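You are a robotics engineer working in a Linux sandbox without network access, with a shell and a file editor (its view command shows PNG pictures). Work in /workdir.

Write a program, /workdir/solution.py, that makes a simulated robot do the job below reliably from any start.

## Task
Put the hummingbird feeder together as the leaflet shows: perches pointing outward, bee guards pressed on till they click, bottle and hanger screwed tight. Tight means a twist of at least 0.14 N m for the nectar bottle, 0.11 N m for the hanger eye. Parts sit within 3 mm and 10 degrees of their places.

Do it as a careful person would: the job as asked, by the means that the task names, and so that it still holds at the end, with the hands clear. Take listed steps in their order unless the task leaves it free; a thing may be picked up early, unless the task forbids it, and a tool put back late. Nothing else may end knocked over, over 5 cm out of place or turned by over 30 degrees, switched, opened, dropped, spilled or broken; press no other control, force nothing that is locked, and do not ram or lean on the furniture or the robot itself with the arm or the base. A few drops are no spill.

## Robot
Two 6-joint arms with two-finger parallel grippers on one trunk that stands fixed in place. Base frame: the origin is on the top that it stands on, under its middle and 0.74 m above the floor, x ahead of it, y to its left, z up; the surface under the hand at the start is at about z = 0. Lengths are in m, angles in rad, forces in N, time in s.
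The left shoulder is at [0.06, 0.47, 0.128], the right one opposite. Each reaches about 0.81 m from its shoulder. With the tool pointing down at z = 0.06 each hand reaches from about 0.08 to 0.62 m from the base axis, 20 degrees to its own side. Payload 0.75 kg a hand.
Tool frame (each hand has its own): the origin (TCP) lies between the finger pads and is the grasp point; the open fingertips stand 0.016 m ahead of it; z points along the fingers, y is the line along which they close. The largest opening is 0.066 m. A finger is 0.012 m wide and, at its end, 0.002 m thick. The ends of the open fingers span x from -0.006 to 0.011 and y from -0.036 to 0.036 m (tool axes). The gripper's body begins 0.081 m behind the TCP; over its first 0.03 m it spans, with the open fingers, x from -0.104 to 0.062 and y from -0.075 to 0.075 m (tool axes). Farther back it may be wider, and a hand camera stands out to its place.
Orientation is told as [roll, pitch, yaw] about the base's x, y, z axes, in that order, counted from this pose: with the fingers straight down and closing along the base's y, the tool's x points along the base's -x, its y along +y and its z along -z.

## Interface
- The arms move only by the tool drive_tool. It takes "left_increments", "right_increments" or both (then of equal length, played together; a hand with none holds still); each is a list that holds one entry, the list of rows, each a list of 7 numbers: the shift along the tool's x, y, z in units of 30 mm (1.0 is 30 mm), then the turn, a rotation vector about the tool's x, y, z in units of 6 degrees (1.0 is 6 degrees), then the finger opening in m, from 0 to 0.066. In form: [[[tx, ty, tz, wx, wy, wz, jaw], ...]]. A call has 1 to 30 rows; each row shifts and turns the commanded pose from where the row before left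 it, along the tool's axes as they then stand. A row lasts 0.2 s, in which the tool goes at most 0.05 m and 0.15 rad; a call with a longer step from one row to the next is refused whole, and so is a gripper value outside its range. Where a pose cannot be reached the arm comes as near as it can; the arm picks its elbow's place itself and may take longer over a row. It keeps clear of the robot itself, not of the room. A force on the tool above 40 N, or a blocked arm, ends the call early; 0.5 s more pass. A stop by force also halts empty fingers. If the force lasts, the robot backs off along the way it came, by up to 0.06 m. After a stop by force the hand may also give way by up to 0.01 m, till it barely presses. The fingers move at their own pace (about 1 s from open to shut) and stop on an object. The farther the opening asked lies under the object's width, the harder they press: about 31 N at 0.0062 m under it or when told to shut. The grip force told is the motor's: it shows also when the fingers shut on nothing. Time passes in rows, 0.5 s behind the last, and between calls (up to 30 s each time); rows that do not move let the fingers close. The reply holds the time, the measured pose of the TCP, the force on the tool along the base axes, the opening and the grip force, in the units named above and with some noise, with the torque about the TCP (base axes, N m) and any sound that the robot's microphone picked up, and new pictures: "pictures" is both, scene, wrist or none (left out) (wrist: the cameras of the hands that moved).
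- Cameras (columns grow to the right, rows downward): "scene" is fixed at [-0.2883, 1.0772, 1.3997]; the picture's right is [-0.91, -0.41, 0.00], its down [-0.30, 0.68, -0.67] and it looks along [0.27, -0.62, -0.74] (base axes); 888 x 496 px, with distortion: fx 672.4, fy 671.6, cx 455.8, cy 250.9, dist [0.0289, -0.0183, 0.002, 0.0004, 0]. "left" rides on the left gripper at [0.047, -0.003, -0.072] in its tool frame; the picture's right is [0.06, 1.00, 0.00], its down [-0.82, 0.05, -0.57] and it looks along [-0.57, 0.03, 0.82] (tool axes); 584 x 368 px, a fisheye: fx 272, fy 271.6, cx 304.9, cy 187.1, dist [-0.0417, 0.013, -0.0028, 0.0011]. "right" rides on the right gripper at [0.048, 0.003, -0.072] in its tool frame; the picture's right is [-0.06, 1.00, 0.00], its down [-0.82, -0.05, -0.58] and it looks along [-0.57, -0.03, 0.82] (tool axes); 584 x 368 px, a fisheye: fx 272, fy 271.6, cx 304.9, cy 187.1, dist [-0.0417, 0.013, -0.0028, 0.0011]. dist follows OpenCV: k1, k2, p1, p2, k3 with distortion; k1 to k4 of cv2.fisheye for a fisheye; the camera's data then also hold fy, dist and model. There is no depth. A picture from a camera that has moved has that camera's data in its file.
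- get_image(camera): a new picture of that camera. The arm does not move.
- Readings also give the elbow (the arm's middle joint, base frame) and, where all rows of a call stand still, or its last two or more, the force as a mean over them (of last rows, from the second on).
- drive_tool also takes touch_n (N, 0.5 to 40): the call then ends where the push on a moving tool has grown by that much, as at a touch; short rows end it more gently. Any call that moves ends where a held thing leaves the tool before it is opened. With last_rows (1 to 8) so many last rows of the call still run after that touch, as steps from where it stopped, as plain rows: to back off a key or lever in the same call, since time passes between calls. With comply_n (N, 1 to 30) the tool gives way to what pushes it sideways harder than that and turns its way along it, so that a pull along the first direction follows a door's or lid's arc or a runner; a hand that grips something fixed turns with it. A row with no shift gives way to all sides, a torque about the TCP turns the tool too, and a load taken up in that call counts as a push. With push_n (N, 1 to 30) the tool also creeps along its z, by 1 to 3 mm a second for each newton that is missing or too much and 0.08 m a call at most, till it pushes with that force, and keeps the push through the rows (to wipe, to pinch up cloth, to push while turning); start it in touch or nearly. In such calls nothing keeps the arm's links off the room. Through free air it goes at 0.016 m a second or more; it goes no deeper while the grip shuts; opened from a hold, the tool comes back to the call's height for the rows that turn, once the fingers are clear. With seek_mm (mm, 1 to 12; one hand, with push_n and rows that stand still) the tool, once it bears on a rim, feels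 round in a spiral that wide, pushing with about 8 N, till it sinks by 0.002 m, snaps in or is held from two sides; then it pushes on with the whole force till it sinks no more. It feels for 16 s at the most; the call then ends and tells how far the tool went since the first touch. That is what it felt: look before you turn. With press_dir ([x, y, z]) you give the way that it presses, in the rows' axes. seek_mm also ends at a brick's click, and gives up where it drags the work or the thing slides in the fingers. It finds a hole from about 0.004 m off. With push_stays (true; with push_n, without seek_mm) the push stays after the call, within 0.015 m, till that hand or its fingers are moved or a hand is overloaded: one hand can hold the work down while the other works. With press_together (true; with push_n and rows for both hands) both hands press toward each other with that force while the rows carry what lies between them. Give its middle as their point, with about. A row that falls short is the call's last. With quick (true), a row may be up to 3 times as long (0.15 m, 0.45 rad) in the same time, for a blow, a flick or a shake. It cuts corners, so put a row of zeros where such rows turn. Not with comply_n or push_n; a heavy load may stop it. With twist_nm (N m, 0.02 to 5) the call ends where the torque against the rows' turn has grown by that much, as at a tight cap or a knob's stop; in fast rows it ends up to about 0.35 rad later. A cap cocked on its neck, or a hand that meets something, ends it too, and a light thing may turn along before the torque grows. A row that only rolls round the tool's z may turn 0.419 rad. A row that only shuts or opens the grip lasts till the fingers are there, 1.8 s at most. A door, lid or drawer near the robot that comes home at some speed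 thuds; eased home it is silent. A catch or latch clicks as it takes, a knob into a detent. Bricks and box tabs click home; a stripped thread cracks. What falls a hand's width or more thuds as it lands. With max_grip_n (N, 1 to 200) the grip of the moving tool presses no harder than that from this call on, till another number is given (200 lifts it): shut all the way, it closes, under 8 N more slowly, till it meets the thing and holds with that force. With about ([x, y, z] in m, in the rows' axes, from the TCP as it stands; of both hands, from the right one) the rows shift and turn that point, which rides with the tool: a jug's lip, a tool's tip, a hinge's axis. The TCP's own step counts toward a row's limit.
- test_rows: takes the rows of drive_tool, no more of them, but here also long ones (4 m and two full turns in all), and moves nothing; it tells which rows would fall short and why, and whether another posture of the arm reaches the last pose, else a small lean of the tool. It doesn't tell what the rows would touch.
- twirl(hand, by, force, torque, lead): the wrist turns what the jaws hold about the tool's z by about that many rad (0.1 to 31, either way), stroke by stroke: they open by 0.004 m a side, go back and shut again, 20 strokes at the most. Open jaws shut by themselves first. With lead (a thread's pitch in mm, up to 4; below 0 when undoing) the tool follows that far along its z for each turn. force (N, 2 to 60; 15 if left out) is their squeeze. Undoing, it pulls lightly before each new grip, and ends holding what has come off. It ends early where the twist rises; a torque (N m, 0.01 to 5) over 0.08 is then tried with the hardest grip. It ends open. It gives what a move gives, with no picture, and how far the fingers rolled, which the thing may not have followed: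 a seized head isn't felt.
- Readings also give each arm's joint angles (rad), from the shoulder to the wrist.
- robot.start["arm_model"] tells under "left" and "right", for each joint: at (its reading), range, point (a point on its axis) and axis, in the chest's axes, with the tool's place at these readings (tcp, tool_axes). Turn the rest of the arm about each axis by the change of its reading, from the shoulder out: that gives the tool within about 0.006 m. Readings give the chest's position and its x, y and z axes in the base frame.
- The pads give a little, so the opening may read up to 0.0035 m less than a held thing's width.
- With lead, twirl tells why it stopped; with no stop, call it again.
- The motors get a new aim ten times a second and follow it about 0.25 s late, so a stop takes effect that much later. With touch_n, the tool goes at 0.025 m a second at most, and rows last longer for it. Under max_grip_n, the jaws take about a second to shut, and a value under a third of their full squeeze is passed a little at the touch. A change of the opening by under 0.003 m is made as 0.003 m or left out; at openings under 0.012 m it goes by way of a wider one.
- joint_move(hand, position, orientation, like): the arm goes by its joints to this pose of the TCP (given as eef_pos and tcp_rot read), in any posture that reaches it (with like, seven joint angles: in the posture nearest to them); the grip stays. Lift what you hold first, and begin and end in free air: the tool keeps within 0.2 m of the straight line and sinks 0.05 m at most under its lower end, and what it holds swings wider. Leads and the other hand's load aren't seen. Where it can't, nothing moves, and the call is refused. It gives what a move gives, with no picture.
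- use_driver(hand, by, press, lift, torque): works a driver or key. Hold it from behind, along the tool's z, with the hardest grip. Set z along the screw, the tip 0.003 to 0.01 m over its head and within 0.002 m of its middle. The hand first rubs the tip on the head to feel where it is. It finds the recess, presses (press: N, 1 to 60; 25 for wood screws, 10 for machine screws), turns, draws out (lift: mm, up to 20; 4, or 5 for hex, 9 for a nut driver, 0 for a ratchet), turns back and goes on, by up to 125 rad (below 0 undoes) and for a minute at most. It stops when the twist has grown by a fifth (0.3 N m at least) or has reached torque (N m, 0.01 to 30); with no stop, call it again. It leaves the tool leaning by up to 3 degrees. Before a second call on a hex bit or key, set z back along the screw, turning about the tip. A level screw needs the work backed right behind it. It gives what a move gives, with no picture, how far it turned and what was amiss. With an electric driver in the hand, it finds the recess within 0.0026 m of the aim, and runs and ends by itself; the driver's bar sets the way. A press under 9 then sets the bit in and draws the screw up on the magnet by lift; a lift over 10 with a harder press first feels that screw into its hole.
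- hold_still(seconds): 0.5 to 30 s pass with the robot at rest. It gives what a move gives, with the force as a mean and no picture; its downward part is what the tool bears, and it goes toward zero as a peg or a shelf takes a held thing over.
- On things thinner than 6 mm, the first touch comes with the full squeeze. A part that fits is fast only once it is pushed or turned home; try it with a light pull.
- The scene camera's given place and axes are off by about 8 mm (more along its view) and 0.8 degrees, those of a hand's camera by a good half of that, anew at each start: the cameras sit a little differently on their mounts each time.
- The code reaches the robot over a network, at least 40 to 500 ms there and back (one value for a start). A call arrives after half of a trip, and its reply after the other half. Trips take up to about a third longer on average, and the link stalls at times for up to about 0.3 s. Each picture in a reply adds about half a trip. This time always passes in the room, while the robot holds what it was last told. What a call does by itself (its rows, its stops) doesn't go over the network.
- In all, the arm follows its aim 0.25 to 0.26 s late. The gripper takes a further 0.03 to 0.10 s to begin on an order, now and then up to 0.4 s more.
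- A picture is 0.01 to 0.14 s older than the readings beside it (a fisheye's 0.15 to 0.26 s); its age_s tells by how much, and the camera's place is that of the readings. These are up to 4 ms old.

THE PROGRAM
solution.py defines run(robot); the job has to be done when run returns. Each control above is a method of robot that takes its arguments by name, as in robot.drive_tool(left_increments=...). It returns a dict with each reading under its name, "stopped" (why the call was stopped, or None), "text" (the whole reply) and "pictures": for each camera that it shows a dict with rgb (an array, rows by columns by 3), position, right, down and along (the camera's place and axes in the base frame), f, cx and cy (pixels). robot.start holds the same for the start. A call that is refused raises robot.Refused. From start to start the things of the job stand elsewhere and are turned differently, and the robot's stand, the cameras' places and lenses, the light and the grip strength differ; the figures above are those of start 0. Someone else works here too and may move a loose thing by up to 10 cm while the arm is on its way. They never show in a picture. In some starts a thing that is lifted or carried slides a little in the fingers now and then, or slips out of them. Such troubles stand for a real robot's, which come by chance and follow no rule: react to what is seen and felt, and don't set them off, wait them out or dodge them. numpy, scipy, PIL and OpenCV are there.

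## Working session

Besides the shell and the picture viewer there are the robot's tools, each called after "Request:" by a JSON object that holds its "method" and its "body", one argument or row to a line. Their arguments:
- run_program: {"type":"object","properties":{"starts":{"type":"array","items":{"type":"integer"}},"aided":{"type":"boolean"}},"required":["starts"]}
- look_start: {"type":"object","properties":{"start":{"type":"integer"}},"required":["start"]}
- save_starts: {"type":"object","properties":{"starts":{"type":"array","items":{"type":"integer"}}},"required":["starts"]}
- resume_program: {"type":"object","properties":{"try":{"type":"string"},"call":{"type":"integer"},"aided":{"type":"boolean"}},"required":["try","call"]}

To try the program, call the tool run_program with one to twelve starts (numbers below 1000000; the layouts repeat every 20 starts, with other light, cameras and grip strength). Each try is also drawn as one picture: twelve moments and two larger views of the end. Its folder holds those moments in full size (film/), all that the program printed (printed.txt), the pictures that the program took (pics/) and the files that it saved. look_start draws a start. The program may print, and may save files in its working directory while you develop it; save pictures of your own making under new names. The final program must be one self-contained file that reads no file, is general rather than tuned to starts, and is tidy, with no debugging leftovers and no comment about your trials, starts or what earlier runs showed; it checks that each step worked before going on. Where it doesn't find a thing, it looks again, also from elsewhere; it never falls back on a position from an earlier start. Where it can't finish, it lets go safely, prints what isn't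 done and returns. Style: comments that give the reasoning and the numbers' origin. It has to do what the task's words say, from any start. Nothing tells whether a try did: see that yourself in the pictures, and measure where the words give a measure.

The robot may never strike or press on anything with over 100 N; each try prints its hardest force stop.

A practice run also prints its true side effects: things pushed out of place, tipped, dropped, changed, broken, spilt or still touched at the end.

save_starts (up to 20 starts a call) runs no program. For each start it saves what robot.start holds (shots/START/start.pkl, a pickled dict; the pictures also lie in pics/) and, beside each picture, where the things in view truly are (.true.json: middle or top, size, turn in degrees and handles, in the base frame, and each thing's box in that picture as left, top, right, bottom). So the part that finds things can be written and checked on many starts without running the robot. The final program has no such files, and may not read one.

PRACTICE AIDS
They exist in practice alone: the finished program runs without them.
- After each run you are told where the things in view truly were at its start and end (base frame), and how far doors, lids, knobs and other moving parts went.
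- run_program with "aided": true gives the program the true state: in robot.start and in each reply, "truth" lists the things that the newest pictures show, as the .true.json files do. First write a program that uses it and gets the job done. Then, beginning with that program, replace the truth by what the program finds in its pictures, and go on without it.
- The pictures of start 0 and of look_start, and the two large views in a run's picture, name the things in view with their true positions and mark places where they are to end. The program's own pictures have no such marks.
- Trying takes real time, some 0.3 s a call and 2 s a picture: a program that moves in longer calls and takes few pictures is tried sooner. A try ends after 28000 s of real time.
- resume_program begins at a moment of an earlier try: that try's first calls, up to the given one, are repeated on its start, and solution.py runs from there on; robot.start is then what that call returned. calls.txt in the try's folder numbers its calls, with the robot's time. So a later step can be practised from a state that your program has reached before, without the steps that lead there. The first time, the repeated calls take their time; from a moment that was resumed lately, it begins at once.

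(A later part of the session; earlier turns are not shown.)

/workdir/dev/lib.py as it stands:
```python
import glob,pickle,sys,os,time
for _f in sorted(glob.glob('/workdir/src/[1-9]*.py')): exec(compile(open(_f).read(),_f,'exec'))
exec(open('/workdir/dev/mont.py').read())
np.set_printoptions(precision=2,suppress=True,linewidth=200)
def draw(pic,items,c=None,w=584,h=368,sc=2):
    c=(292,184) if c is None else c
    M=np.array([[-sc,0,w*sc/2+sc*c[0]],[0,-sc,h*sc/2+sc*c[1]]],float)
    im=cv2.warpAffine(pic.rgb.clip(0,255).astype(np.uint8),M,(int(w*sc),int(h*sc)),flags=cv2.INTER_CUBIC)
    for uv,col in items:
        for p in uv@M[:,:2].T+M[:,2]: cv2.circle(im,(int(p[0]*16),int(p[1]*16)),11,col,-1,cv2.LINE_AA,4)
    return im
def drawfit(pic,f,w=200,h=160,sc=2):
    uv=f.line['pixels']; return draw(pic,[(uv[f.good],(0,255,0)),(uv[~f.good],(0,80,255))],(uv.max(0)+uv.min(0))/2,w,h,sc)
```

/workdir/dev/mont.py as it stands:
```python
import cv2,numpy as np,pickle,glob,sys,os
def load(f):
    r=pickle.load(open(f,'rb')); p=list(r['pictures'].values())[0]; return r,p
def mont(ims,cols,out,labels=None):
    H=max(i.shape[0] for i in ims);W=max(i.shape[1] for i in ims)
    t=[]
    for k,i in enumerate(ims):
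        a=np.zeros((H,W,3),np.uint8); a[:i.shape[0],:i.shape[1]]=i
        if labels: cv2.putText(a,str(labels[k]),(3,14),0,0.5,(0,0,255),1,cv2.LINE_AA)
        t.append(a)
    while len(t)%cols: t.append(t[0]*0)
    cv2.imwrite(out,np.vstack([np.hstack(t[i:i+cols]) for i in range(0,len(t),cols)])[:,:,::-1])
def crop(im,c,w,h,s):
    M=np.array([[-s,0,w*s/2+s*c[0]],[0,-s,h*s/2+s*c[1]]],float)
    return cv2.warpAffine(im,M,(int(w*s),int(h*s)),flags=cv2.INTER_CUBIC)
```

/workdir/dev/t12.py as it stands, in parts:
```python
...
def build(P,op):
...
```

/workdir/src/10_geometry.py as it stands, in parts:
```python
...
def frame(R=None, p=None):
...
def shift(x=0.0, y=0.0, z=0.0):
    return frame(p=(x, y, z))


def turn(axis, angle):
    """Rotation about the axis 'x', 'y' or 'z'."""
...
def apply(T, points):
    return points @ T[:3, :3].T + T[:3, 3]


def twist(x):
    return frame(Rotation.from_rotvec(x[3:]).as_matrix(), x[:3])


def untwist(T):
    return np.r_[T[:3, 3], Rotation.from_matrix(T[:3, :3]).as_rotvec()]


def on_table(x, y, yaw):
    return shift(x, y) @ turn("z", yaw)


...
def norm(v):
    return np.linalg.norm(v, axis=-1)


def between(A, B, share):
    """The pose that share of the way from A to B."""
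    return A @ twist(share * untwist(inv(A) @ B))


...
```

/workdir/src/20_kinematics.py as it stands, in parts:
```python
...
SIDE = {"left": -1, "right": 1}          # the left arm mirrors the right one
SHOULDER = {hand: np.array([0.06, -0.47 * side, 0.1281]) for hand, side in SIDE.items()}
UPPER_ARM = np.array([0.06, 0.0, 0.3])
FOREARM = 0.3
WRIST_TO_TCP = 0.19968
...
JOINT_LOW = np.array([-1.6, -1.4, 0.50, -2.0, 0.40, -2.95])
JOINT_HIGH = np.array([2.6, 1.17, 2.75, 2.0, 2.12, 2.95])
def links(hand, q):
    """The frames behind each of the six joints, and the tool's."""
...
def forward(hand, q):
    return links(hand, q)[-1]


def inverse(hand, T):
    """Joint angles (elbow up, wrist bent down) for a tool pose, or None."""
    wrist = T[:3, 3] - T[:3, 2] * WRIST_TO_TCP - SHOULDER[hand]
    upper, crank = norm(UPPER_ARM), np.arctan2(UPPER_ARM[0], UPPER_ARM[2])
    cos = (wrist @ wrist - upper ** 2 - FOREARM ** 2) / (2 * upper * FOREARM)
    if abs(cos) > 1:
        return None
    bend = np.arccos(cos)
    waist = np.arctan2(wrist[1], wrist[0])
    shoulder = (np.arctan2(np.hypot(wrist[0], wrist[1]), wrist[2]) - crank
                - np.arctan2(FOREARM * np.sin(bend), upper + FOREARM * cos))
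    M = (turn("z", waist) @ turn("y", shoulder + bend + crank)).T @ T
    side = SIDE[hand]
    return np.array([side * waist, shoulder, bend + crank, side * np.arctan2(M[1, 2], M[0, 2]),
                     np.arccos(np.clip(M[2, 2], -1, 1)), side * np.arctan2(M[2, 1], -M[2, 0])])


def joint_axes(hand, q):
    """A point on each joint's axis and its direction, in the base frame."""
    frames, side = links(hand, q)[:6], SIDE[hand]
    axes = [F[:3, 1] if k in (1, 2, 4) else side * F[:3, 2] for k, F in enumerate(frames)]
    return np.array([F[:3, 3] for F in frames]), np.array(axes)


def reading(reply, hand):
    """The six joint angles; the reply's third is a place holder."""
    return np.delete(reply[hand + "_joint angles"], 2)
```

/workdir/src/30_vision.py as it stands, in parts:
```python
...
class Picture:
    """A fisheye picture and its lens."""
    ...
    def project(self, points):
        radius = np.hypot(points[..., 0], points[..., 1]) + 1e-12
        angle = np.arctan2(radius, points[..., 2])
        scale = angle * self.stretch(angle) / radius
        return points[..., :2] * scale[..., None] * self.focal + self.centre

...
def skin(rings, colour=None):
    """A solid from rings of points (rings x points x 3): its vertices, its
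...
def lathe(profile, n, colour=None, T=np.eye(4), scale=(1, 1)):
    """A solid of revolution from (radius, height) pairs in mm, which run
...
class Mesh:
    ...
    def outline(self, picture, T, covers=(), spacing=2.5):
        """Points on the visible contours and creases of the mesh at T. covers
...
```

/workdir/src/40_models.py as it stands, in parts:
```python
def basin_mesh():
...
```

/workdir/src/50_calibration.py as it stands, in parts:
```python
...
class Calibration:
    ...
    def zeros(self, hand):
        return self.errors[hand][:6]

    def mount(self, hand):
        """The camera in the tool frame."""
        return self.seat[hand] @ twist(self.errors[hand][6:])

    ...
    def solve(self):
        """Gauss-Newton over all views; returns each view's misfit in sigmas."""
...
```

View /workdir/pics/a.png

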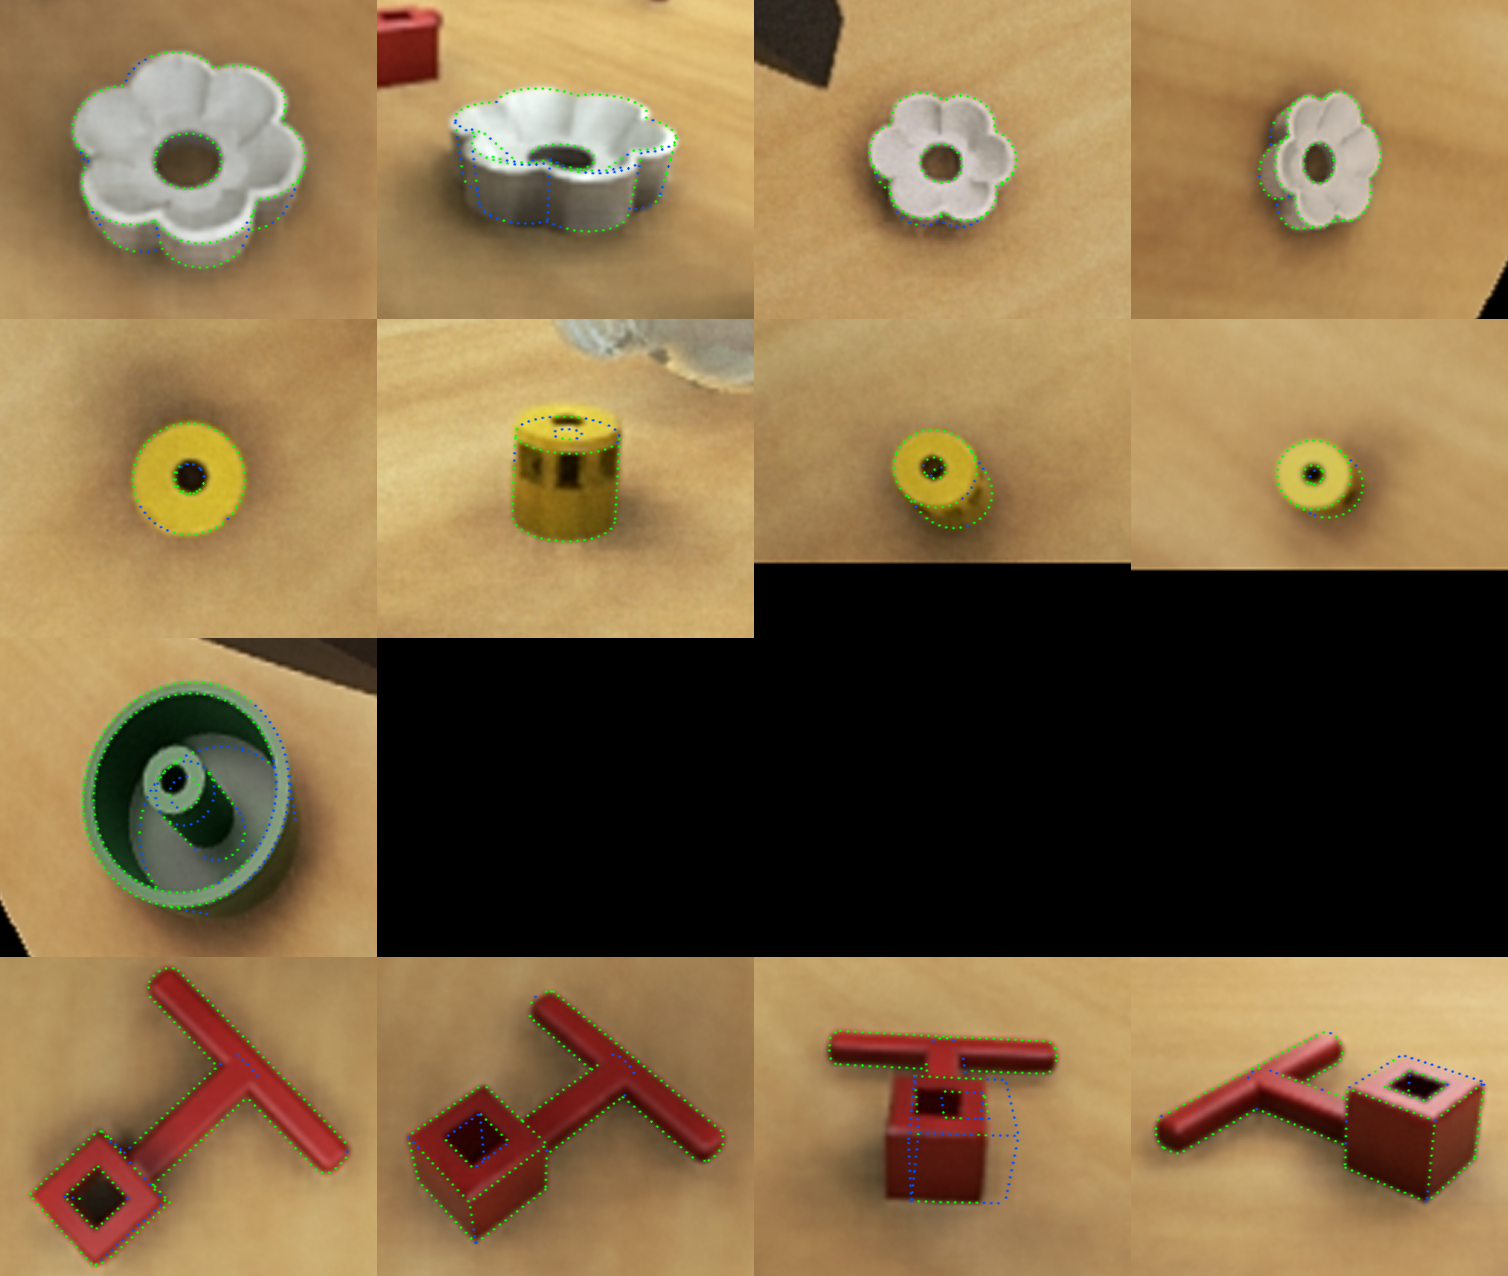

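```bash
cd /workdir; python3 - <<'E'
s=open('src/20_kinematics.py').read()
a=s.index('def inverse('); b=s.index('def joint_axes')
s=s[:a]+'''def inverse(hand, T):
    """Joint angles (elbow up, wrist bent down) for a tool pose or an array
    of them; NaN where it is out of reach."""
    x, y, z = np.moveaxis(T[..., :3, 3] - T[..., :3, 2] * WRIST_TO_TCP - SHOULDER[hand], -1, 0)
    upper, crank = norm(UPPER_ARM), np.arctan2(UPPER_ARM[0], UPPER_ARM[2])
    cos = (x * x + y * y + z * z - upper ** 2 - FOREARM ** 2) / (2 * upper * FOREARM)
    bend = np.arccos(np.where(np.abs(cos) <= 1, cos, np.nan))
    waist = np.arctan2(y, x)
    shoulder = (np.arctan2(np.hypot(x, y), z) - crank
                - np.arctan2(FOREARM * np.sin(bend), upper + FOREARM * cos))
    # The rows of the tool's rotation as the forearm sees it.
    slope, turned = (shoulder + bend + crank)[..., None], waist[..., None]
    out = np.cos(turned) * T[..., 0, :3] + np.sin(turned) * T[..., 1, :3]
    across = np.cos(turned) * T[..., 1, :3] - np.sin(turned) * T[..., 0, :3]
    under = np.cos(slope) * out - np.sin(slope) * T[..., 2, :3]
    ahead = np.sin(slope) * out + np.cos(slope) * T[..., 2, :3]
    side = SIDE[hand]
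    return np.stack([side * waist, shoulder, bend + crank,
                     side * np.arctan2(across[..., 2], under[..., 2]),
                     np.arccos(np.clip(ahead[..., 2], -1, 1)),
                     side * np.arctan2(ahead[..., 1], -ahead[..., 0])], -1)


def strain(q):
    """How awkward a posture is: it grows toward the limits, and is inf beyond."""
    room = np.minimum(q - JOINT_LOW, JOINT_HIGH - q)
    cost = (np.maximum(1 - room / [0.3, 0.3, 0.55, 1.6, 0.45, 0.4], 0) ** 2 @ [1, 1, 3, 2, 2, 0.5])
    return np.where((room >= 0).all(-1), cost, np.inf)


'''+s[b:]
open('src/20_kinematics.py','w').write(s)
E
cat > src/45_hand.py <<'E'


# ---------------------------------------------------------------------------
# The hand, in the tool frame, as measured in the other hand's pictures.
# ---------------------------------------------------------------------------

# A finger's cross sections in mm: z, the span in x, and the span in y counted
# outward from the opening. Its inner face slants, so it grips with its end.
FINGER = np.array([[-75, -19, 22, 3.6, 25], [-46, -24.2, 21, 6.3, 28.7],
                   [-15, -12.9, 14.4, 3.1, 15.6], [15.9, -1.6, 8.4, 0, 1.5]])
FINGERTIP = np.array([3.4, 0, 15.9]) * MM
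WIDEST = 0.066


def finger_sections(heights, opening, side):
    x0, x1, y0, y1 = (np.interp(heights, FINGER[:, 0], FINGER[:, k]) * MM for k in range(1, 5))
    y0, y1 = np.sort([side * (opening / 2 + y0), side * (opening / 2 + y1)], 0)
    z = np.array(heights) * MM
    return np.array([(x1, y1, z), (x0, y1, z), (x0, y0, z), (x1, y0, z)]).transpose(2, 0, 1)


def fingers_mesh(opening):
    """Both fingers with their knuckles: what they hide from the camera."""
    solids = []
    for side in (1, -1):
        rings = finger_sections(FINGER[:, 0], opening, side)
        solids.append(skin(np.r_[rings, [np.tile(rings[-1].mean(0), (4, 1))]]))
        knuckle = shift(17 * MM, side * (opening / 2 + 17.5 * MM), -46 * MM) @ turn("x", np.pi / 2)
        solids.append(lathe([(0, -12), (11.5, -12), (11.5, 12), (0, 12)], 12, T=knuckle))
    return Mesh(solids)


def finger_balls(opening):
    """Points (x, y, z, radius 0) on the fingers' edges, closest near the tips."""
    corners = np.concatenate([finger_sections([15.9, 10, 3, -5, -15, -30, -46, -60], opening, side)
                              for side in (1, -1)])
    points = np.r_[corners.reshape(-1, 3), (corners[:, ::2] + corners[:, 1::2]).reshape(-1, 3) / 2]
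    return np.c_[points, np.zeros(len(points))]


# Balls (x, y, z, radius) round the rail, the two cameras and the wrist.
BODY = MM * np.array(
    [(x, y, -86, 19) for x in (-15, 15) for y in (-66, -44, -22, 0, 22, 44, 66)]
    + [(50, 0, -80, 15), (-45, 0, -118, 22)]
    + [(x, y, z, 22) for x, z in ((-78, -120), (-104, -108)) for y in (-8, 8)]
    + [(0, 0, z, 30) for z in (-115, -145, -175)] + [(0, 0, -200, 45)])


def arm_balls(hand, q, extra):
    """Balls round the forearm and hand; extra are further ones in the tool frame."""
    frames = links(hand, q)
    balls = np.r_[BODY, extra]
    forearm = np.linspace(frames[2][:3, 3], frames[3][:3, 3], 7)
    return np.r_[np.c_[apply(frames[-1], balls[:, :3]), balls[:, 3]], np.c_[forearm, np.full(7, 0.036)]]
E
cat > src/60_arm.py <<'E'


# ---------------------------------------------------------------------------
# One arm. All poses and joint angles here are true ones; the calibration's
# zeros and the joints' slack are added only when rows are made of them.
# ---------------------------------------------------------------------------

# A joint stays put till its aim is this far ahead of it (friction over
# stiffness), so the aim is led by as much in the way that the joint moves.
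SLACK = np.array([0.005, 0.010, 0.007, 0.003, 0.003, 0.005])


class View:
    """A picture with the readings that belong to it."""

    def __init__(self, arm, data):
        self.arm, self.picture, self.read = arm, Picture(data), arm.read
        self.fingers = fingers_mesh(arm.opening)

    @property
    def camera(self):
        return self.arm.calibration.camera(self.arm.hand, self.read)


class Arm:
    def __init__(self, robot, hand, calibration):
        self.robot, self.hand, self.calibration = robot, hand, calibration
        self.note(robot.start)
        self.jaw = WIDEST
        self.goal = self.q          # where the arm was last sent
        self.aim = None             # the commanded pose; None while it is not known exactly
        self.way = np.zeros(6)      # the sense in which each joint last moved
        self.bias = np.zeros(6)     # the sag that is left, learnt from the readings
        self.held = None

    def note(self, reply):
        self.reply = reply
        self.read = reading(reply, self.hand)
        self.opening = reply[self.hand + "_opening"]

    @property
    def q(self):
        return self.read + self.calibration.zeros(self.hand)

    @property
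    def tool(self):
        return forward(self.hand, self.q)

    def command_for(self, q):
        return q - self.calibration.zeros(self.hand) + self.bias + SLACK * self.way

    def call(self, control, **arguments):
        self.note(getattr(self.robot, control)(**arguments))
        return self.reply

    def anchor(self):
        """Rows are steps from the commanded pose, which the robot does not
        tell; a joint move to where the arm is makes it known."""
        self.way[:] = 0
        q = self.command_for(self.goal)
        self.aim = forward(self.hand, q)
        angles = Rotation.from_matrix((self.aim @ DOWN)[:3, :3]).as_euler("xyz")
        self.call("joint_move", hand=self.hand, position=self.aim[:3, 3].tolist(),
                  orientation=angles.tolist(), like=np.insert(q, 2, 0).tolist())

    def rows(self, start, poses):
        steps = [untwist(inv(A) @ B) for A, B in zip([start] + poses, poses)]
        return [(step / np.repeat([0.03, 6 * DEG], 3)).tolist() + [self.jaw] for step in steps]

    def follow(self, path, look=False, rest=0, **options):
        """Go through the joint angles in path, one row each (more if a step
        is too long for a row). With look, the last reply brings a picture."""
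        poses = [self.aim]
        for q in path:
            moved = q - self.goal
            self.way = np.where(np.abs(moved) > 1e-4, np.sign(moved), self.way)
            self.goal, pose = q, forward(self.hand, self.command_for(q))
            step = untwist(inv(poses[-1]) @ pose)
            count = int(max(norm(step[:3]) / 0.049, norm(step[3:]) / 0.148)) + 1
            poses += [between(poses[-1], pose, (k + 1) / count) for k in range(count)]
        # A picture is up to 0.26 s old, so the arm must have rested before it.
        poses += poses[-1:] * max(rest, 2 * look)
        for first in range(0, len(poses) - 1, 30):
            part = poses[first + 1:first + 31]
            wanted = {"pictures": "wrist"} if look and first + 31 >= len(poses) else {}
            self.call("drive_tool", **{self.hand + "_increments": [self.rows(self.aim, part)]},
                      **wanted, **options)
            self.aim = part[-1]
            if self.reply["stopped"]:
                break
        return View(self, self.reply["pictures"][self.hand]) if look else None

    def line(self, T, step=0.02, start=None):
        """Joint angles along the straight line to the tool pose T."""
        start = forward(self.hand, self.goal) if start is None else start
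        way = untwist(inv(start) @ T)
        count = int(max(norm(way[:3]) / step, norm(way[3:]) / 0.13)) + 1
        return inverse(self.hand, np.array([start @ twist(way * (k + 1) / count) for k in range(count)]))

    def sweep(self, a, b):
        """Joint angles from a to b, all joints evenly, in steps of one row."""
        poses = np.array([forward(self.hand, q) for q in np.linspace(a, b, 7)])
        steps = np.array([untwist(inv(A) @ B) for A, B in zip(poses, poses[1:])])
        count = int(6 * max(norm(steps[:, :3]).max() / 0.04, norm(steps[:, 3:]).max() / 0.135)) + 1
        return np.linspace(a, b, count + 1)[1:]

    def approach(self, T, back=8 * MM):
        """A path that comes down on T with every joint moving, so that all
        lag alike each time and what is left can be learnt as bias."""
        end = inverse(self.hand, T)
        run = end - inverse(self.hand, shift(z=back) @ T)
        run = np.where(np.abs(run) > 0.004, run, np.where(run < -0.001, -0.004, 0.004))
        return np.array([end - run * share for share in (1, 1, 0.6, 0.3, 0.1, 0)])

    def look(self):
        return View(self, self.robot.get_image(camera=self.hand)["pictures"][self.hand])
E
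cat > dev/build.sh <<'E'
#!/bin/bash
# build.sh [extra files]: concatenates the modules (and dev extras) into solution.py
cd /workdir; cat src/[0-9]*.py "$@" > solution.py; python3 -m py_compile solution.py && wc -l solution.py
E
chmod +x dev/build.sh
cat > dev/e1.py <<'E'

import pickle
def coarse_basin(m,pic,T,mask,rng=45):
    dt=np.minimum(cv2.distanceTransform(1-cv2.morphologyEx(mask.astype(np.uint8),cv2.MORPH_GRADIENT,np.ones((2,2))),cv2.DIST_L2,3),8)
    o=m.outline(pic,T,spacing=5); uv=o['pixels'][o['outer']]; c=uv.mean(0); best=(1e9,)
    for s in(0.85,0.9,0.95,1,1.05,1.1,1.16):
      for a in (-0.1,0,0.1):
        q=(uv-c)@turn('z',a)[:2,:2].T*s+c
        g=np.stack(np.meshgrid(*[np.arange(-rng,rng+1,2)]*2),-1).reshape(-1,1,2); z=np.round(q+g).astype(int)
        e=dt[z[...,1].clip(0,367),z[...,0].clip(0,583)].mean(1); k=e.argmin()
        if e[k]<best[0]: best=(e[k],q+g[k])
    X=o['points'][o['outer']]
    from scipy.optimize import least_squares
    x=least_squares(lambda x:np.r_[(pic.project(apply(T@twist(x),X))-best[1]).ravel(),x[3:]*50],np.zeros(6)).x
    return T@twist(x)
def run(robot):
    cal=Calibration(robot.start); A={h:Arm(robot,h,cal) for h in HANDS}; rng=np.random.default_rng(1); log=[]; shots=[]
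    truth={}
    for t in robot.start['truth']: truth.setdefault(t['name'],[]).append(t)
    m=basin_mesh(); b=truth['feeder basin'][0]; cal.places.append(np.r_[b['centre'][:2],b['yaw']*DEG])
    def go(a,T,look=False):
        cur=forward(a.hand,a.goal); up=lambda T:shift(z=max(0,0.13-T[2,3]))@T
        q1=inverse(a.hand,up(T)); p1=a.line(up(cur)); p2=a.sweep(p1[-1],q1); p3=a.line(T,start=up(T))
        v=a.follow(np.r_[p1,p2,p3],look=look); log.append((a.hand,a.read,a.command_for(a.goal),a.way.copy(),a.reply['stopped']))
        if a.reply['stopped'] or np.abs(a.q-a.goal).max()>0.06: print('DEV',a.reply['stopped'],(a.q-a.goal).round(3),a.reply['text'][:300])
        return v
    def park(a): go(a,shift(0.25,-0.5*SIDE[a.hand],0.25)@DOWN)
    def pose_for(a,c,dist,tilts,low,aimoff=0.0):
        for _ in range(3000):
            R=turn('z',rng.uniform(-np.pi,np.pi))@turn('y',rng.uniform(*tilts)*DEG)@turn('x',rng.uniform(-.2,.2))@DOWN; C=R@cal.mount(a.hand)
            d=C[:3,2]*np.cos(aimoff)-C[:3,1]*np.sin(aimoff)
            T=frame(p=np.array(c)-rng.uniform(*dist)*d-C[:3,3])@R; q=inverse(a.hand,T)
            if not strain(q)<2.5 or not np.isfinite(strain(inverse(a.hand,shift(z=max(0,.13-T[2,3]))@T))): continue
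            B=arm_balls(a.hand,q,finger_balls(WIDEST))
            if (B[:,2]-B[:,3]).min()<low or (B[:,0]+B[:,3]-B[:,2]*.5).max()>0.56 or (norm(B[:,:2])-B[:,3]).min()<.07 or (norm(B[:-7,:2]-SHOULDER[a.hand][:2])-B[:-7,3]).min()<.13: continue
            return T
    for a in A.values():
        a.anchor(); print('anchor lag',((a.command_for(a.goal)-a.read)*1e3).round()); park(a)
    for a in A.values():
        for k in range(12):
            T=pose_for(a,[*cal.places[-1][:2],.02],(.15,.2) if k%3 else (.25,.33),(-35,30),.07,0 if k%3 else .35); v=go(a,T,True)
            T=inv(v.camera)@on_table(*cal.places[-1])
            if k<3: T=coarse_basin(m,v.picture,T,red(v.picture.rgb)>.45)
            f=Fit(m,v.picture,T,[.02]*3+[.1]*3,[(v.fingers,inv(cal.mount(a.hand)))],(10,8,5,3,2,2))
            if f.share>.6: cal.add(a.hand,a.read,f); cal.solve()
            a.goal=a.goal+0; print(a.hand,k,round(f.share,2),end='; ')
            shots.append(('feeder basin',a.hand,a.reply))
        park(a)
    print(cal.places,cal.errors)
    for name,ts in truth.items():
        if 'basin' in name: continue
        h,t=min(((h,t) for h in HANDS for t in ts),key=lambda o:abs(norm(np.array(o[1]['centre'][:2])-SHOULDER[o[0]][:2])-.36)); a=A[h]
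        for k in range(7):
            big='bottle' in name and 'block' not in name
            T=pose_for(a,t['centre'],(.17,.22) if big else (.13,.17) if 'moat' in name or 'block' in name else (.115,.14),(-40,35),.07 if big else .035 if 'moat' in name or 'block' in name else .022,.25 if big else .05)
            if T is None: continue
            B=arm_balls(a.hand,inverse(a.hand,T),finger_balls(WIDEST))
            if any(((norm(B[:,:2]-u['centre'][:2])-B[:,3]<.095)&(B[:,2]-B[:,3]<.066)).any() for n in('feeder basin','nectar bottle') for u in truth.get(n,[])): continue
            v=go(a,T,True); shots.append((name,a.hand,a.reply))
        park(a)
    # repeatability of the approach
    for a in A.values():
        s=SIDE[a.hand]
        for T in (shift(.25,-s*.03,.085)@turn('z',s*1.)@DOWN,shift(.25,s*.06,.085)@turn('z',s*1.)@turn('y',-.35)@DOWN,shift(.35,-s*.3,.085)@turn('z',s*1.5)@turn('y',-.6)@DOWN):
            go(a,shift(z=.02)@T); out=[]
            for k in range(6):
                a.follow(a.approach(T)); e=a.goal-a.q; out.append(((a.tool[:3,3]-T[:3,3])*1e3).round(1).tolist()); a.bias+=e*(1 if k==0 else .6)
            a.follow(a.line(shift(z=-.012)@T,.003)); out.append(((a.tool[:3,3]-T[:3,3])*1e3).round(1).tolist())
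            a.follow(a.line(T,.003)); out.append(((a.tool[:3,3]-T[:3,3])*1e3).round(1).tolist())
            print(a.hand,out,(a.bias*1e3).round()); a.bias[:]=0
        if a.hand=='right': 
            v=go(a,shift(.47,-.12,.2)@turn('z',.3)@turn('y',-.35)@DOWN,True); shots.append(('leaflet',a.hand,a.reply))
        park(a)
    pickle.dump(dict(log=log,shots=shots,errors=cal.errors,seat=cal.seat,places=cal.places),open('data.pkl','wb'))
E
dev/build.sh dev/e1.py; python3 - <<'E'
exec(open('/workdir/dev/lib.py').read())
q=np.array([.3,.2,1.2,.4,1.1,-.7])
for h in HANDS: print(inverse(h,forward(h,q)),strain(q),strain(inverse(h,shift(2,0,0))))
E
```

```text
719 solution.py
[ 0.3  0.2  1.2  0.4  1.1 -0.7] 0.0 inf
[ 0.3  0.2  1.2  0.4  1.1 -0.7] 0.0 inf
```

Request:
{"method": "run_program", "body": {
  "starts": [14,12,4,18],
  "aided": true
}}

```text
start 14: the program ran to its end; ended at 568 s after 154 calls; force stops 0; side effects: none; picture: runs/008_start14/film.png
truly, at the start (base frame, m): feeder basin middle [0.205, -0.068, 0.023], turned -166.0 degrees; feeder flower middle [0.281, 0.192, 0.005], turned -49.0 degrees; feeder perch middle [0.346, 0.299, 0.007], turned -144.0 degrees; feeder flower middle [0.358, 0.19, 0.005], turned -36.0 degrees; feeder perch middle [0.427, 0.281, 0.007], turned 21.0 degrees; feeder flower middle [0.246, 0.332, 0.005], turned 137.0 degrees; feeder perch middle [0.466, 0.012, 0.007], turned 45.0 degrees; feeder flower middle [0.124, 0.078, 0.005], turned 121.0 degrees; feeder perch middle [0.529, 0.299, 0.007], turned 56.0 degrees; ant moat middle [0.408, 0.092, 0.012], turned -105.0 degrees; bee guard middle [0.42, -0.226, 0.008], turned -84.0 degrees; bee guard middle [0.462, -0.124, 0.008], turned -70.0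 degrees; bee guard middle [0.334, -0.243, 0.008], turned -111.0 degrees; bee guard middle [0.35, -0.031, 0.008], turned 94.0 degrees; nectar bottle middle [0.143, -0.254, 0.028], turned -78.0 degrees; hanger eye middle [0.492, -0.237, 0.007], turned -161.0 degrees
truly, at the end (base frame, m): feeder basin middle [0.205, -0.068, 0.023], turned -166.0 degrees; feeder flower middle [0.281, 0.192, 0.005], turned -49.0 degrees; feeder perch middle [0.346, 0.299, 0.007], turned -144.0 degrees; feeder flower middle [0.358, 0.19, 0.005], turned -36.0 degrees; feeder perch middle [0.427, 0.281, 0.007], turned 21.0 degrees; feeder flower middle [0.246, 0.332, 0.005], turned 137.0 degrees; feeder perch middle [0.466, 0.012, 0.007], turned 45.0 degrees; feeder flower middle [0.124, 0.078, 0.005], turned 121.0 degrees; feeder perch middle [0.529, 0.299, 0.007], turned 56.0 degrees; ant moat middle [0.408, 0.092, 0.012], turned -105.0 degrees; bee guard middle [0.42, -0.226, 0.008], turned -84.0 degrees; bee guard middle [0.334, -0.243, 0.008], turned -111.0 degrees; bee guard middle [0.35, -0.031, 0.008], turned 94.0 degrees; nectar bottle middle [0.143, -0.254, 0.028], turned -78.0 degrees; hanger eye middle [0.492, -0.237, 0.007], turned -161.0 degrees; bottle drying block middle [0.33, -0.335, 0.011], turned -90.0 degrees
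anchor lag [ 0. -7. -4.  0.  3.  0.]
anchor lag [ 0. -9.  0.  0. -2.  0.]
left 0 0.95; left 1 0.93; left 2 0.93; left 3 0.94; left 4 0.96; left 5 0.95; left 6 1.0; left 7 0.92; left 8 0.98; left 9 0.98; left 10 0.97; left 11 0.97; right 0 0.96; right 1 0.96; right 2 0.91; right 3 0.97; right 4 0.99; right 5 0.95; right 6 0.96; right 7 0.98; right 8 0.97; right 9 0.98; right 10 0.99; right 11 0.92; [array([ 0.21130975, -0.06701656, -2.89023306])] {'left': array([-0.02640234, -0.00645731,  0.00780226,  0.03335897,  0.0063723 ,
       -0.03128939, -0.00019587, -0.00231132, -0.00328056, -0.00030148,
       -0.00045371,  0.00048543]), 'right': array([-0.01259788, -0.00208901, -0.00979468,  0.03501096, -0.00979722,
       -0.01968683, -0.00019256, -0.00127448, -0.00213458, -0.00136099,
       -0.00312837, -0.00263304])}
left [[-2.6, 4.3, -10.8], [2.1, 0.5, 1.1], [-1.1, 0.5, -2.0], [-0.6, -0.7, -1.5], [0.2, -0.9, 1.0], [0.7, 0.9, 0.6], [-0.2, -0.4, -10.7], [-2.0, 1.8, -3.0]] [ -1. -15. -15.   3.   0.  -3.]
left [[-2.2, 5.5, -14.5], [1.0, 0.2, 1.2], [1.5, -0.3, 1.1], [-0.4, -0.1, -2.5], [0.6, -0.2, 0.1], [-1.0, 1.0, -2.2], [-0.5, 0.2, -9.6], [-2.5, 0.6, -3.6]] [  0. -16. -20.   4.   2.  -4.]
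left [[-3.5, 1.6, -5.3], [1.1, 0.7, 0.2], [0.1, 0.1, -0.7], [-1.2, -0.8, 0.7], [0.4, 1.2, -0.4], [0.9, 0.7, 0.3], [-0.2, 0.3, -11.8], [-2.0, -0.1, -0.4]] [  5. -10.  -6.   8.  -5.   0.]
right [[-1.2, -2.6, -11.3], [0.0, 0.3, 0.5], [-1.1, 0.1, -0.3], [0.5, 0.5, -0.5], [0.1, 0.2, 0.8], [-0.5, -0.0, 0.8], [-0.3, -0.7, -12.0], [-1.5, -2.1, -4.0]] [ -2. -19.  -6.   1.   0.  -3.]
right [[-1.7, -3.5, -12.6], [0.7, 0.5, -3.1], [0.7, 0.7, 1.0], [0.0, -0.3, -0.7], [1.0, -0.6, 0.2], [0.5, 0.0, 1.1], [-0.9, 0.6, -10.4], [-2.5, -1.4, -6.5]] [  2. -20.  -6.   1.  -3.  -4.]
right [[-2.7, -1.2, -5.2], [0.8, -0.3, -0.1], [0.1, -0.1, -0.5], [-0.8, 0.5, 1.0], [-0.1, -0.7, -0.1], [0.1, 0.1, -0.2], [0.7, 0.7, -13.1], [-1.9, 1.0, -1.1]] [-0. -7. -9.  5.  5. -6.]

start 12: the program ran to its end; ended at 556 s after 145 calls; force stops 0; side effects: none; picture: runs/008_start12/film.png
truly, at the start (base frame, m): feeder basin middle [0.347, 0.04, 0.023], turned -17.0 degrees; feeder flower middle [0.454, 0.219, 0.005], turned -129.0 degrees; feeder perch middle [0.211, 0.46, 0.007], turned 90.0 degrees; feeder flower middle [0.164, 0.151, 0.005], turned -72.0 degrees; feeder perch middle [0.353, 0.453, 0.007], turned -178.0 degrees; feeder flower middle [0.192, 0.35, 0.005], turned 49.0 degrees; feeder perch middle [0.306, 0.356, 0.007], turned -39.0 degrees; feeder flower middle [0.431, 0.364, 0.005], turned 161.0 degrees; feeder perch middle [0.133, 0.087, 0.007], turned 104.0 degrees; ant moat middle [0.405, -0.136, 0.012], turned -10.0 degrees; bee guard middle [0.53, -0.343, 0.008], turned -124.0 degrees; bee guard middle [0.466, -0.381, 0.008], turned 71.0 degrees; bee guard middle [0.381, -0.455, 0.008], turned 154.0 degrees; bee guard middle [0.176, -0.286, 0.008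], turned -39.0 degrees; nectar bottle middle [0.468, -0.28, 0.028], turned -95.0 degrees; hanger eye middle [0.13, -0.182, 0.007], turned -49.0 degrees
truly, at the end (base frame, m): feeder basin middle [0.347, 0.04, 0.023], turned -17.0 degrees; feeder flower middle [0.454, 0.219, 0.005], turned -129.0 degrees; feeder perch middle [0.211, 0.46, 0.007], turned 90.0 degrees; feeder flower middle [0.164, 0.151, 0.005], turned -72.0 degrees; feeder perch middle [0.353, 0.453, 0.007], turned -178.0 degrees; feeder flower middle [0.192, 0.35, 0.005], turned 49.0 degrees; feeder perch middle [0.306, 0.356, 0.007], turned -39.0 degrees; feeder flower middle [0.431, 0.364, 0.005], turned 161.0 degrees; feeder perch middle [0.133, 0.087, 0.007], turned 104.0 degrees; ant moat middle [0.405, -0.136, 0.012], turned -10.0 degrees; bee guard middle [0.53, -0.343, 0.008], turned -124.0 degrees; bee guard middle [0.466, -0.381, 0.008], turned 71.0 degrees; bee guard middle [0.381, -0.455, 0.008], turned 154.0 degrees; bee guard middle [0.176, -0.286, 0.008], turned -39.0 degrees; nectar bottle middle [0.468, -0.28, 0.028], turned -95.0 degrees; hanger eye middle [0.13, -0.182, 0.007], turned -49.0 degrees
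anchor lag [ 0. -5.  0.  3.  0.  0.]
anchor lag [  0. -11.   0.  -1.  -5.   0.]
left 0 1.0; left 1 0.98; left 2 0.96; left 3 0.97; left 4 0.98; left 5 0.92; left 6 1.0; left 7 0.97; left 8 0.98; left 9 1.0; left 10 0.96; left 11 0.97; right 0 0.99; right 1 0.93; right 2 0.93; right 3 0.98; right 4 0.91; right 5 0.98; right 6 0.92; right 7 0.97; right 8 0.97; right 9 0.95; right 10 0.92; right 11 0.94; [array([ 0.35293301,  0.0385589 , -0.29826045])] {'left': array([-0.02404219, -0.00077779, -0.00243052,  0.06596186, -0.01954757,
       -0.06352599, -0.00172274,  0.00216517,  0.00497163,  0.00633327,
       -0.00192156,  0.00072966]), 'right': array([ 0.00252206, -0.00174826, -0.00252891, -0.01888091, -0.01568   ,
        0.06869906,  0.00164975, -0.00489835, -0.00065728,  0.00070664,
        0.0043184 ,  0.00414491])}
left [[-1.7, 1.8, -10.5], [1.2, -0.7, -0.2], [0.1, -0.0, 1.0], [0.5, 1.0, -0.9], [1.0, 0.3, 0.7], [-0.5, -0.0, 0.1], [-0.3, -0.4, -12.7], [-1.8, 1.6, -4.4]] [  1. -20.  -2.   0.  -4.  -5.]
left [[0.9, 3.2, -13.9], [-0.6, 0.6, 0.0], [0.9, 0.2, 0.2], [-1.3, -0.9, -0.5], [-0.1, 1.6, 0.6], [0.2, -0.5, 0.4], [-0.1, -1.5, -11.1], [-1.7, 1.0, -5.8]] [  2. -21.  -4.   3.  -7.  -5.]
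left [[-1.8, 1.4, -4.0], [-0.3, -0.6, -0.8], [0.4, -0.1, 0.1], [-0.5, -0.8, -0.4], [0.3, 0.4, -0.3], [1.1, -0.8, 0.7], [-1.6, -0.1, -12.4], [-1.8, 0.8, -0.4]] [ -3. -12.   1.   9.   0. -12.]
right [[-0.5, -2.2, -12.3], [1.9, 0.1, 0.7], [0.0, 0.1, 0.6], [1.2, -0.1, -0.5], [-0.6, 0.2, 0.7], [0.2, -0.1, 0.2], [0.0, -0.4, -12.2], [-1.9, -2.1, -3.3]] [  2. -25.   3.   4.  -5.   2.]
right [[1.8, -2.9, -13.2], [-1.4, 0.2, -2.1], [-0.1, -0.7, -0.1], [-0.4, -0.9, 0.2], [0.9, 0.9, 0.4], [0.1, 0.2, 0.5], [-0.4, 0.2, -12.3], [-2.2, -0.2, -5.6]] [  3. -23.  -3.   1.  -3.   0.]
right [[-0.9, -1.1, -7.6], [0.2, -0.8, 1.3], [-0.6, -0.2, -0.8], [-1.1, 0.5, -0.3], [0.3, -0.0, 0.3], [0.3, -0.7, 0.2], [-0.1, -0.3, -12.4], [-1.5, -0.4, 1.2]] [  3. -17.  -6.   0.   5.   6.]

start 4: the program ran to its end; ended at 531 s after 146 calls; force stops 0; side effects: none; picture: runs/008_start4/film.png
truly, at the start (base frame, m): feeder basin middle [0.112, -0.189, 0.023], turned 65.0 degrees; feeder flower middle [0.345, 0.203, 0.005], turned -76.0 degrees; feeder perch middle [0.346, 0.073, 0.007], turned -70.0 degrees; feeder flower middle [0.189, 0.003, 0.005], turned 180.0 degrees; feeder perch middle [0.152, 0.234, 0.007], turned 83.0 degrees; feeder flower middle [0.349, -0.04, 0.005], turned 13.0 degrees; feeder perch middle [0.416, -0.019, 0.007], turned 111.0 degrees; feeder flower middle [0.218, 0.214, 0.005], turned 23.0 degrees; feeder perch middle [0.116, 0.161, 0.007], turned -33.0 degrees; ant moat middle [0.387, -0.166, 0.012], turned -132.0 degrees; bee guard middle [0.429, -0.279, 0.008], turned 79.0 degrees; bee guard middle [0.269, -0.398, 0.008], turned -116.0 degrees; bee guard middle [0.493, -0.261, 0.008], turned 152.0 degrees; bee guard middle [0.313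, -0.133, 0.008], turned 172.0 degrees; nectar bottle middle [0.442, -0.466, 0.028], turned 52.0 degrees; hanger eye middle [0.457, -0.35, 0.007], turned -37.0 degrees
truly, at the end (base frame, m): feeder basin middle [0.112, -0.189, 0.023], turned 65.0 degrees; feeder flower middle [0.345, 0.203, 0.005], turned -76.0 degrees; feeder perch middle [0.346, 0.073, 0.007], turned -70.0 degrees; feeder flower middle [0.189, 0.003, 0.005], turned 180.0 degrees; feeder perch middle [0.152, 0.234, 0.007], turned 83.0 degrees; feeder flower middle [0.349, -0.04, 0.005], turned 13.0 degrees; feeder perch middle [0.416, -0.019, 0.007], turned 111.0 degrees; feeder flower middle [0.218, 0.214, 0.005], turned 23.0 degrees; feeder perch middle [0.169, 0.119, 0.007], turned -34.0 degrees; ant moat middle [0.387, -0.166, 0.012], turned -132.0 degrees; bee guard middle [0.429, -0.279, 0.008], turned 79.0 degrees; bee guard middle [0.269, -0.398, 0.008], turned -116.0 degrees; bee guard middle [0.493, -0.261, 0.008], turned 152.0 degrees; bee guard middle [0.313, -0.133, 0.008], turned 172.0 degrees; nectar bottle middle [0.442, -0.466, 0.028], turned 52.0 degrees; hanger eye middle [0.457, -0.35, 0.007], turned -37.0 degrees
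anchor lag [ 0. -4. -2. -2. -2.  2.]
anchor lag [ 0. -3.  0.  2.  2.  0.]
left 0 1.0; left 1 0.96; left 2 0.95; left 3 0.95; left 4 0.99; left 5 0.92; left 6 0.95; left 7 0.89; left 8 0.96; left 9 0.97; left 10 0.95; left 11 0.91; right 0 0.99; right 1 0.85; right 2 0.97; right 3 0.91; right 4 0.95; right 5 0.99; right 6 0.91; right 7 0.93; right 8 0.97; right 9 1.0; right 10 0.98; right 11 0.95; [array([ 0.1130373 , -0.1919276 ,  1.09781336])] {'left': array([ 9.15749031e-03, -1.14275625e-02,  1.01065098e-02,  5.49433064e-02,
       -7.98177189e-02,  2.50922851e-02,  7.50794461e-05, -3.88092724e-04,
        1.27720073e-03,  1.48505857e-03,  3.70130155e-03,  1.98130628e-03]), 'right': array([-0.03367609, -0.01264635,  0.01656921,  0.00441566,  0.03065003,
       -0.03402217, -0.00166369,  0.00188022, -0.00639012, -0.01384578,
       -0.00158628, -0.00145604])}
left [[-2.7, 3.1, -9.8], [0.7, 0.1, -2.2], [0.6, 0.2, 0.4], [-0.3, 0.1, 0.2], [-0.4, 0.5, -0.8], [-0.4, 0.5, -0.8], [0.3, -1.0, -13.0], [-1.5, 0.5, -1.6]] [ -2. -14. -18.   1.   6.  -2.]
left [[-1.1, 4.0, -14.6], [0.5, 1.5, -0.2], [-2.0, -0.7, -0.1], [0.5, -0.8, -1.0], [1.4, 0.5, 0.5], [-0.8, -0.2, 1.5], [-0.6, -0.2, -11.5], [-1.7, 0.8, -4.6]] [ -0. -16. -16.   1.   4.  -1.]
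left [[-3.5, 2.3, -7.6], [1.3, -0.3, 0.4], [0.4, 0.2, 1.2], [-1.2, -0.2, -0.5], [-0.6, 0.3, -1.3], [2.6, 0.1, 0.6], [0.2, -0.1, -11.6], [-1.7, -0.1, 1.3]] [  5. -17.  -6.   3.   1.   3.]
right [[-1.0, -2.0, -11.9], [0.2, -0.6, -3.4], [0.2, 0.3, 1.7], [-0.2, 0.4, 2.1], [-0.4, 0.4, 0.7], [-0.7, -1.8, -1.5], [0.6, 1.3, -11.5], [-1.6, -0.0, -2.7]] [ -1. -23.  -4.   1.  -4.  -2.]
right [[-1.2, -3.0, -13.8], [-0.3, -0.2, -2.8], [0.3, -0.1, 0.9], [-0.2, -0.2, -0.1], [1.0, 0.6, 1.1], [0.2, -0.3, -0.5], [-1.1, -0.6, -11.1], [-1.6, -0.8, -4.8]] [  1. -21.  -8.  -0.   1.  -0.]
right [[-5.1, -1.0, -9.0], [3.4, 0.2, 2.3], [0.2, 0.0, 1.6], [0.5, -0.7, 0.0], [-0.0, -0.7, -0.6], [0.9, 0.8, -0.9], [-0.4, 0.4, -10.5], [-1.0, -0.8, 0.8]] [  0. -20.  -3.   6.  -0.   2.]

start 18: the program ran to its end; ended at 544 s after 150 calls; force stops 0; side effects: none; picture: runs/008_start18/film.png
truly, at the start (base frame, m): feeder basin middle [0.37, 0.0, 0.023], turned -90.0 degrees; feeder flower middle [0.38, 0.308, 0.005], turned 122.0 degrees; feeder perch middle [0.187, 0.301, 0.007], turned 3.0 degrees; feeder flower middle [0.188, 0.145, 0.005], turned 109.0 degrees; feeder perch middle [0.189, 0.433, 0.007], turned 0.0 degrees; feeder flower middle [0.237, 0.207, 0.005], turned 45.0 degrees; feeder perch middle [0.304, 0.201, 0.007], turned 118.0 degrees; feeder flower middle [0.153, 0.019, 0.005], turned -97.0 degrees; feeder perch middle [0.451, 0.297, 0.007], turned 149.0 degrees; ant moat middle [0.351, -0.165, 0.012], turned 31.0 degrees; bee guard middle [0.361, 0.152, 0.008], turned -59.0 degrees; bee guard middle [0.371, -0.259, 0.008], turned 116.0 degrees; bee guard middle [0.51, 0.097, 0.008], turned -77.0 degrees; bee guard middle [0.434, -0.373, 0.008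], turned 157.0 degrees; nectar bottle middle [0.554, -0.272, 0.028], turned -15.0 degrees; hanger eye middle [0.492, -0.136, 0.007], turned -165.0 degrees
truly, at the end (base frame, m): feeder basin middle [0.37, 0.0, 0.023], turned -90.0 degrees; feeder flower middle [0.38, 0.308, 0.005], turned 122.0 degrees; feeder perch middle [0.187, 0.301, 0.007], turned 3.0 degrees; feeder flower middle [0.188, 0.145, 0.005], turned 109.0 degrees; feeder perch middle [0.189, 0.433, 0.007], turned 0.0 degrees; feeder flower middle [0.237, 0.207, 0.005], turned 45.0 degrees; feeder perch middle [0.304, 0.201, 0.007], turned 118.0 degrees; feeder flower middle [0.153, 0.019, 0.005], turned -97.0 degrees; feeder perch middle [0.451, 0.297, 0.007], turned 149.0 degrees; ant moat middle [0.351, -0.165, 0.012], turned 31.0 degrees; bee guard middle [0.361, 0.152, 0.008], turned -59.0 degrees; bee guard middle [0.371, -0.259, 0.008], turned 116.0 degrees; bee guard middle [0.51, 0.097, 0.008], turned -77.0 degrees; bee guard middle [0.434, -0.373, 0.008], turned 157.0 degrees; nectar bottle middle [0.554, -0.272, 0.028], turned -15.0 degrees; hanger eye middle [0.492, -0.136, 0.007], turned -165.0 degrees
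anchor lag [ 0. -8.  0.  0. -2.  0.]
anchor lag [ 0. -9.  0.  0.  0.  0.]
left 0 0.99; left 1 0.9; left 2 0.95; left 3 0.89; left 4 0.98; left 5 0.98; left 6 0.94; left 7 0.99; left 8 0.94; left 9 0.98; left 10 0.96; left 11 0.86; right 0 0.99; right 1 0.93; right 2 0.88; right 3 0.95; right 4 0.94; right 5 0.96; right 6 0.88; right 7 0.93; right 8 0.94; right 9 0.98; right 10 0.95; right 11 0.91; [array([ 0.37734456, -0.00330843, -1.57478088])] {'left': array([-0.00843451, -0.00323293,  0.00277953,  0.03706046, -0.04802529,
        0.01654502,  0.0024111 ,  0.00117277,  0.00157478,  0.00020489,
        0.0044279 ,  0.00197437]), 'right': array([ 0.00017323,  0.00426683,  0.00072379, -0.029144  , -0.0188041 ,
        0.03327304, -0.00017697,  0.00418652,  0.00409136,  0.00335988,
       -0.00383427, -0.0018114 ])}
left [[0.3, 1.4, -10.5], [-1.1, 1.3, -0.8], [0.6, -0.7, 0.8], [-1.1, -1.0, -0.2], [-0.8, 0.0, -1.1], [1.6, 0.8, 1.2], [-0.2, 0.3, -12.1], [-1.5, 0.9, -4.9]] [  1. -22.  -1.   1.  -2.  -4.]
left [[-0.1, 2.2, -15.1], [1.1, -0.1, -0.5], [-1.1, 1.0, 0.7], [-0.6, 0.8, 1.0], [1.1, -0.6, -0.1], [-0.3, -0.2, -0.1], [-1.3, 1.3, -11.9], [-2.2, 1.5, -3.2]] [  1. -25.   1.   2.  -7.  -4.]
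left [[-2.6, 1.8, -7.2], [-1.4, -0.2, 0.6], [0.1, -1.5, 0.2], [1.6, 0.1, 0.0], [-0.1, 0.5, 0.5], [0.3, -0.3, -0.1], [0.1, 0.0, -11.6], [-2.2, -0.4, 1.1]] [  1. -15.  -7.   0.   3.   1.]
right [[-0.1, -3.2, -11.8], [0.7, 0.8, 0.8], [1.0, -0.3, 1.2], [-0.2, -0.8, -0.8], [-0.8, -0.7, 0.0], [-1.8, 0.4, 1.0], [-1.5, 1.1, -12.1], [-1.6, 0.9, -3.5]] [  0. -19.  -4.   3.  -6.  -1.]
right [[0.6, -3.4, -13.7], [-0.6, -0.4, -1.7], [-0.6, -1.2, -1.9], [-0.6, 0.4, 1.8], [0.2, 0.9, 1.0], [-0.1, -0.8, -0.9], [0.3, 0.6, -10.6], [-0.3, 0.6, -1.4]] [  0. -20. -10.   4.  -2.  -5.]
right [[-1.8, -2.8, -5.6], [-2.2, 0.9, 0.1], [0.8, -1.6, 0.5], [0.3, -0.1, 0.5], [-1.0, 1.8, -0.7], [-0.6, -0.5, 0.6], [0.7, 0.3, -12.0], [0.0, -0.3, 0.4]] [ 2. -6. -9.  9. -1. -6.]
```

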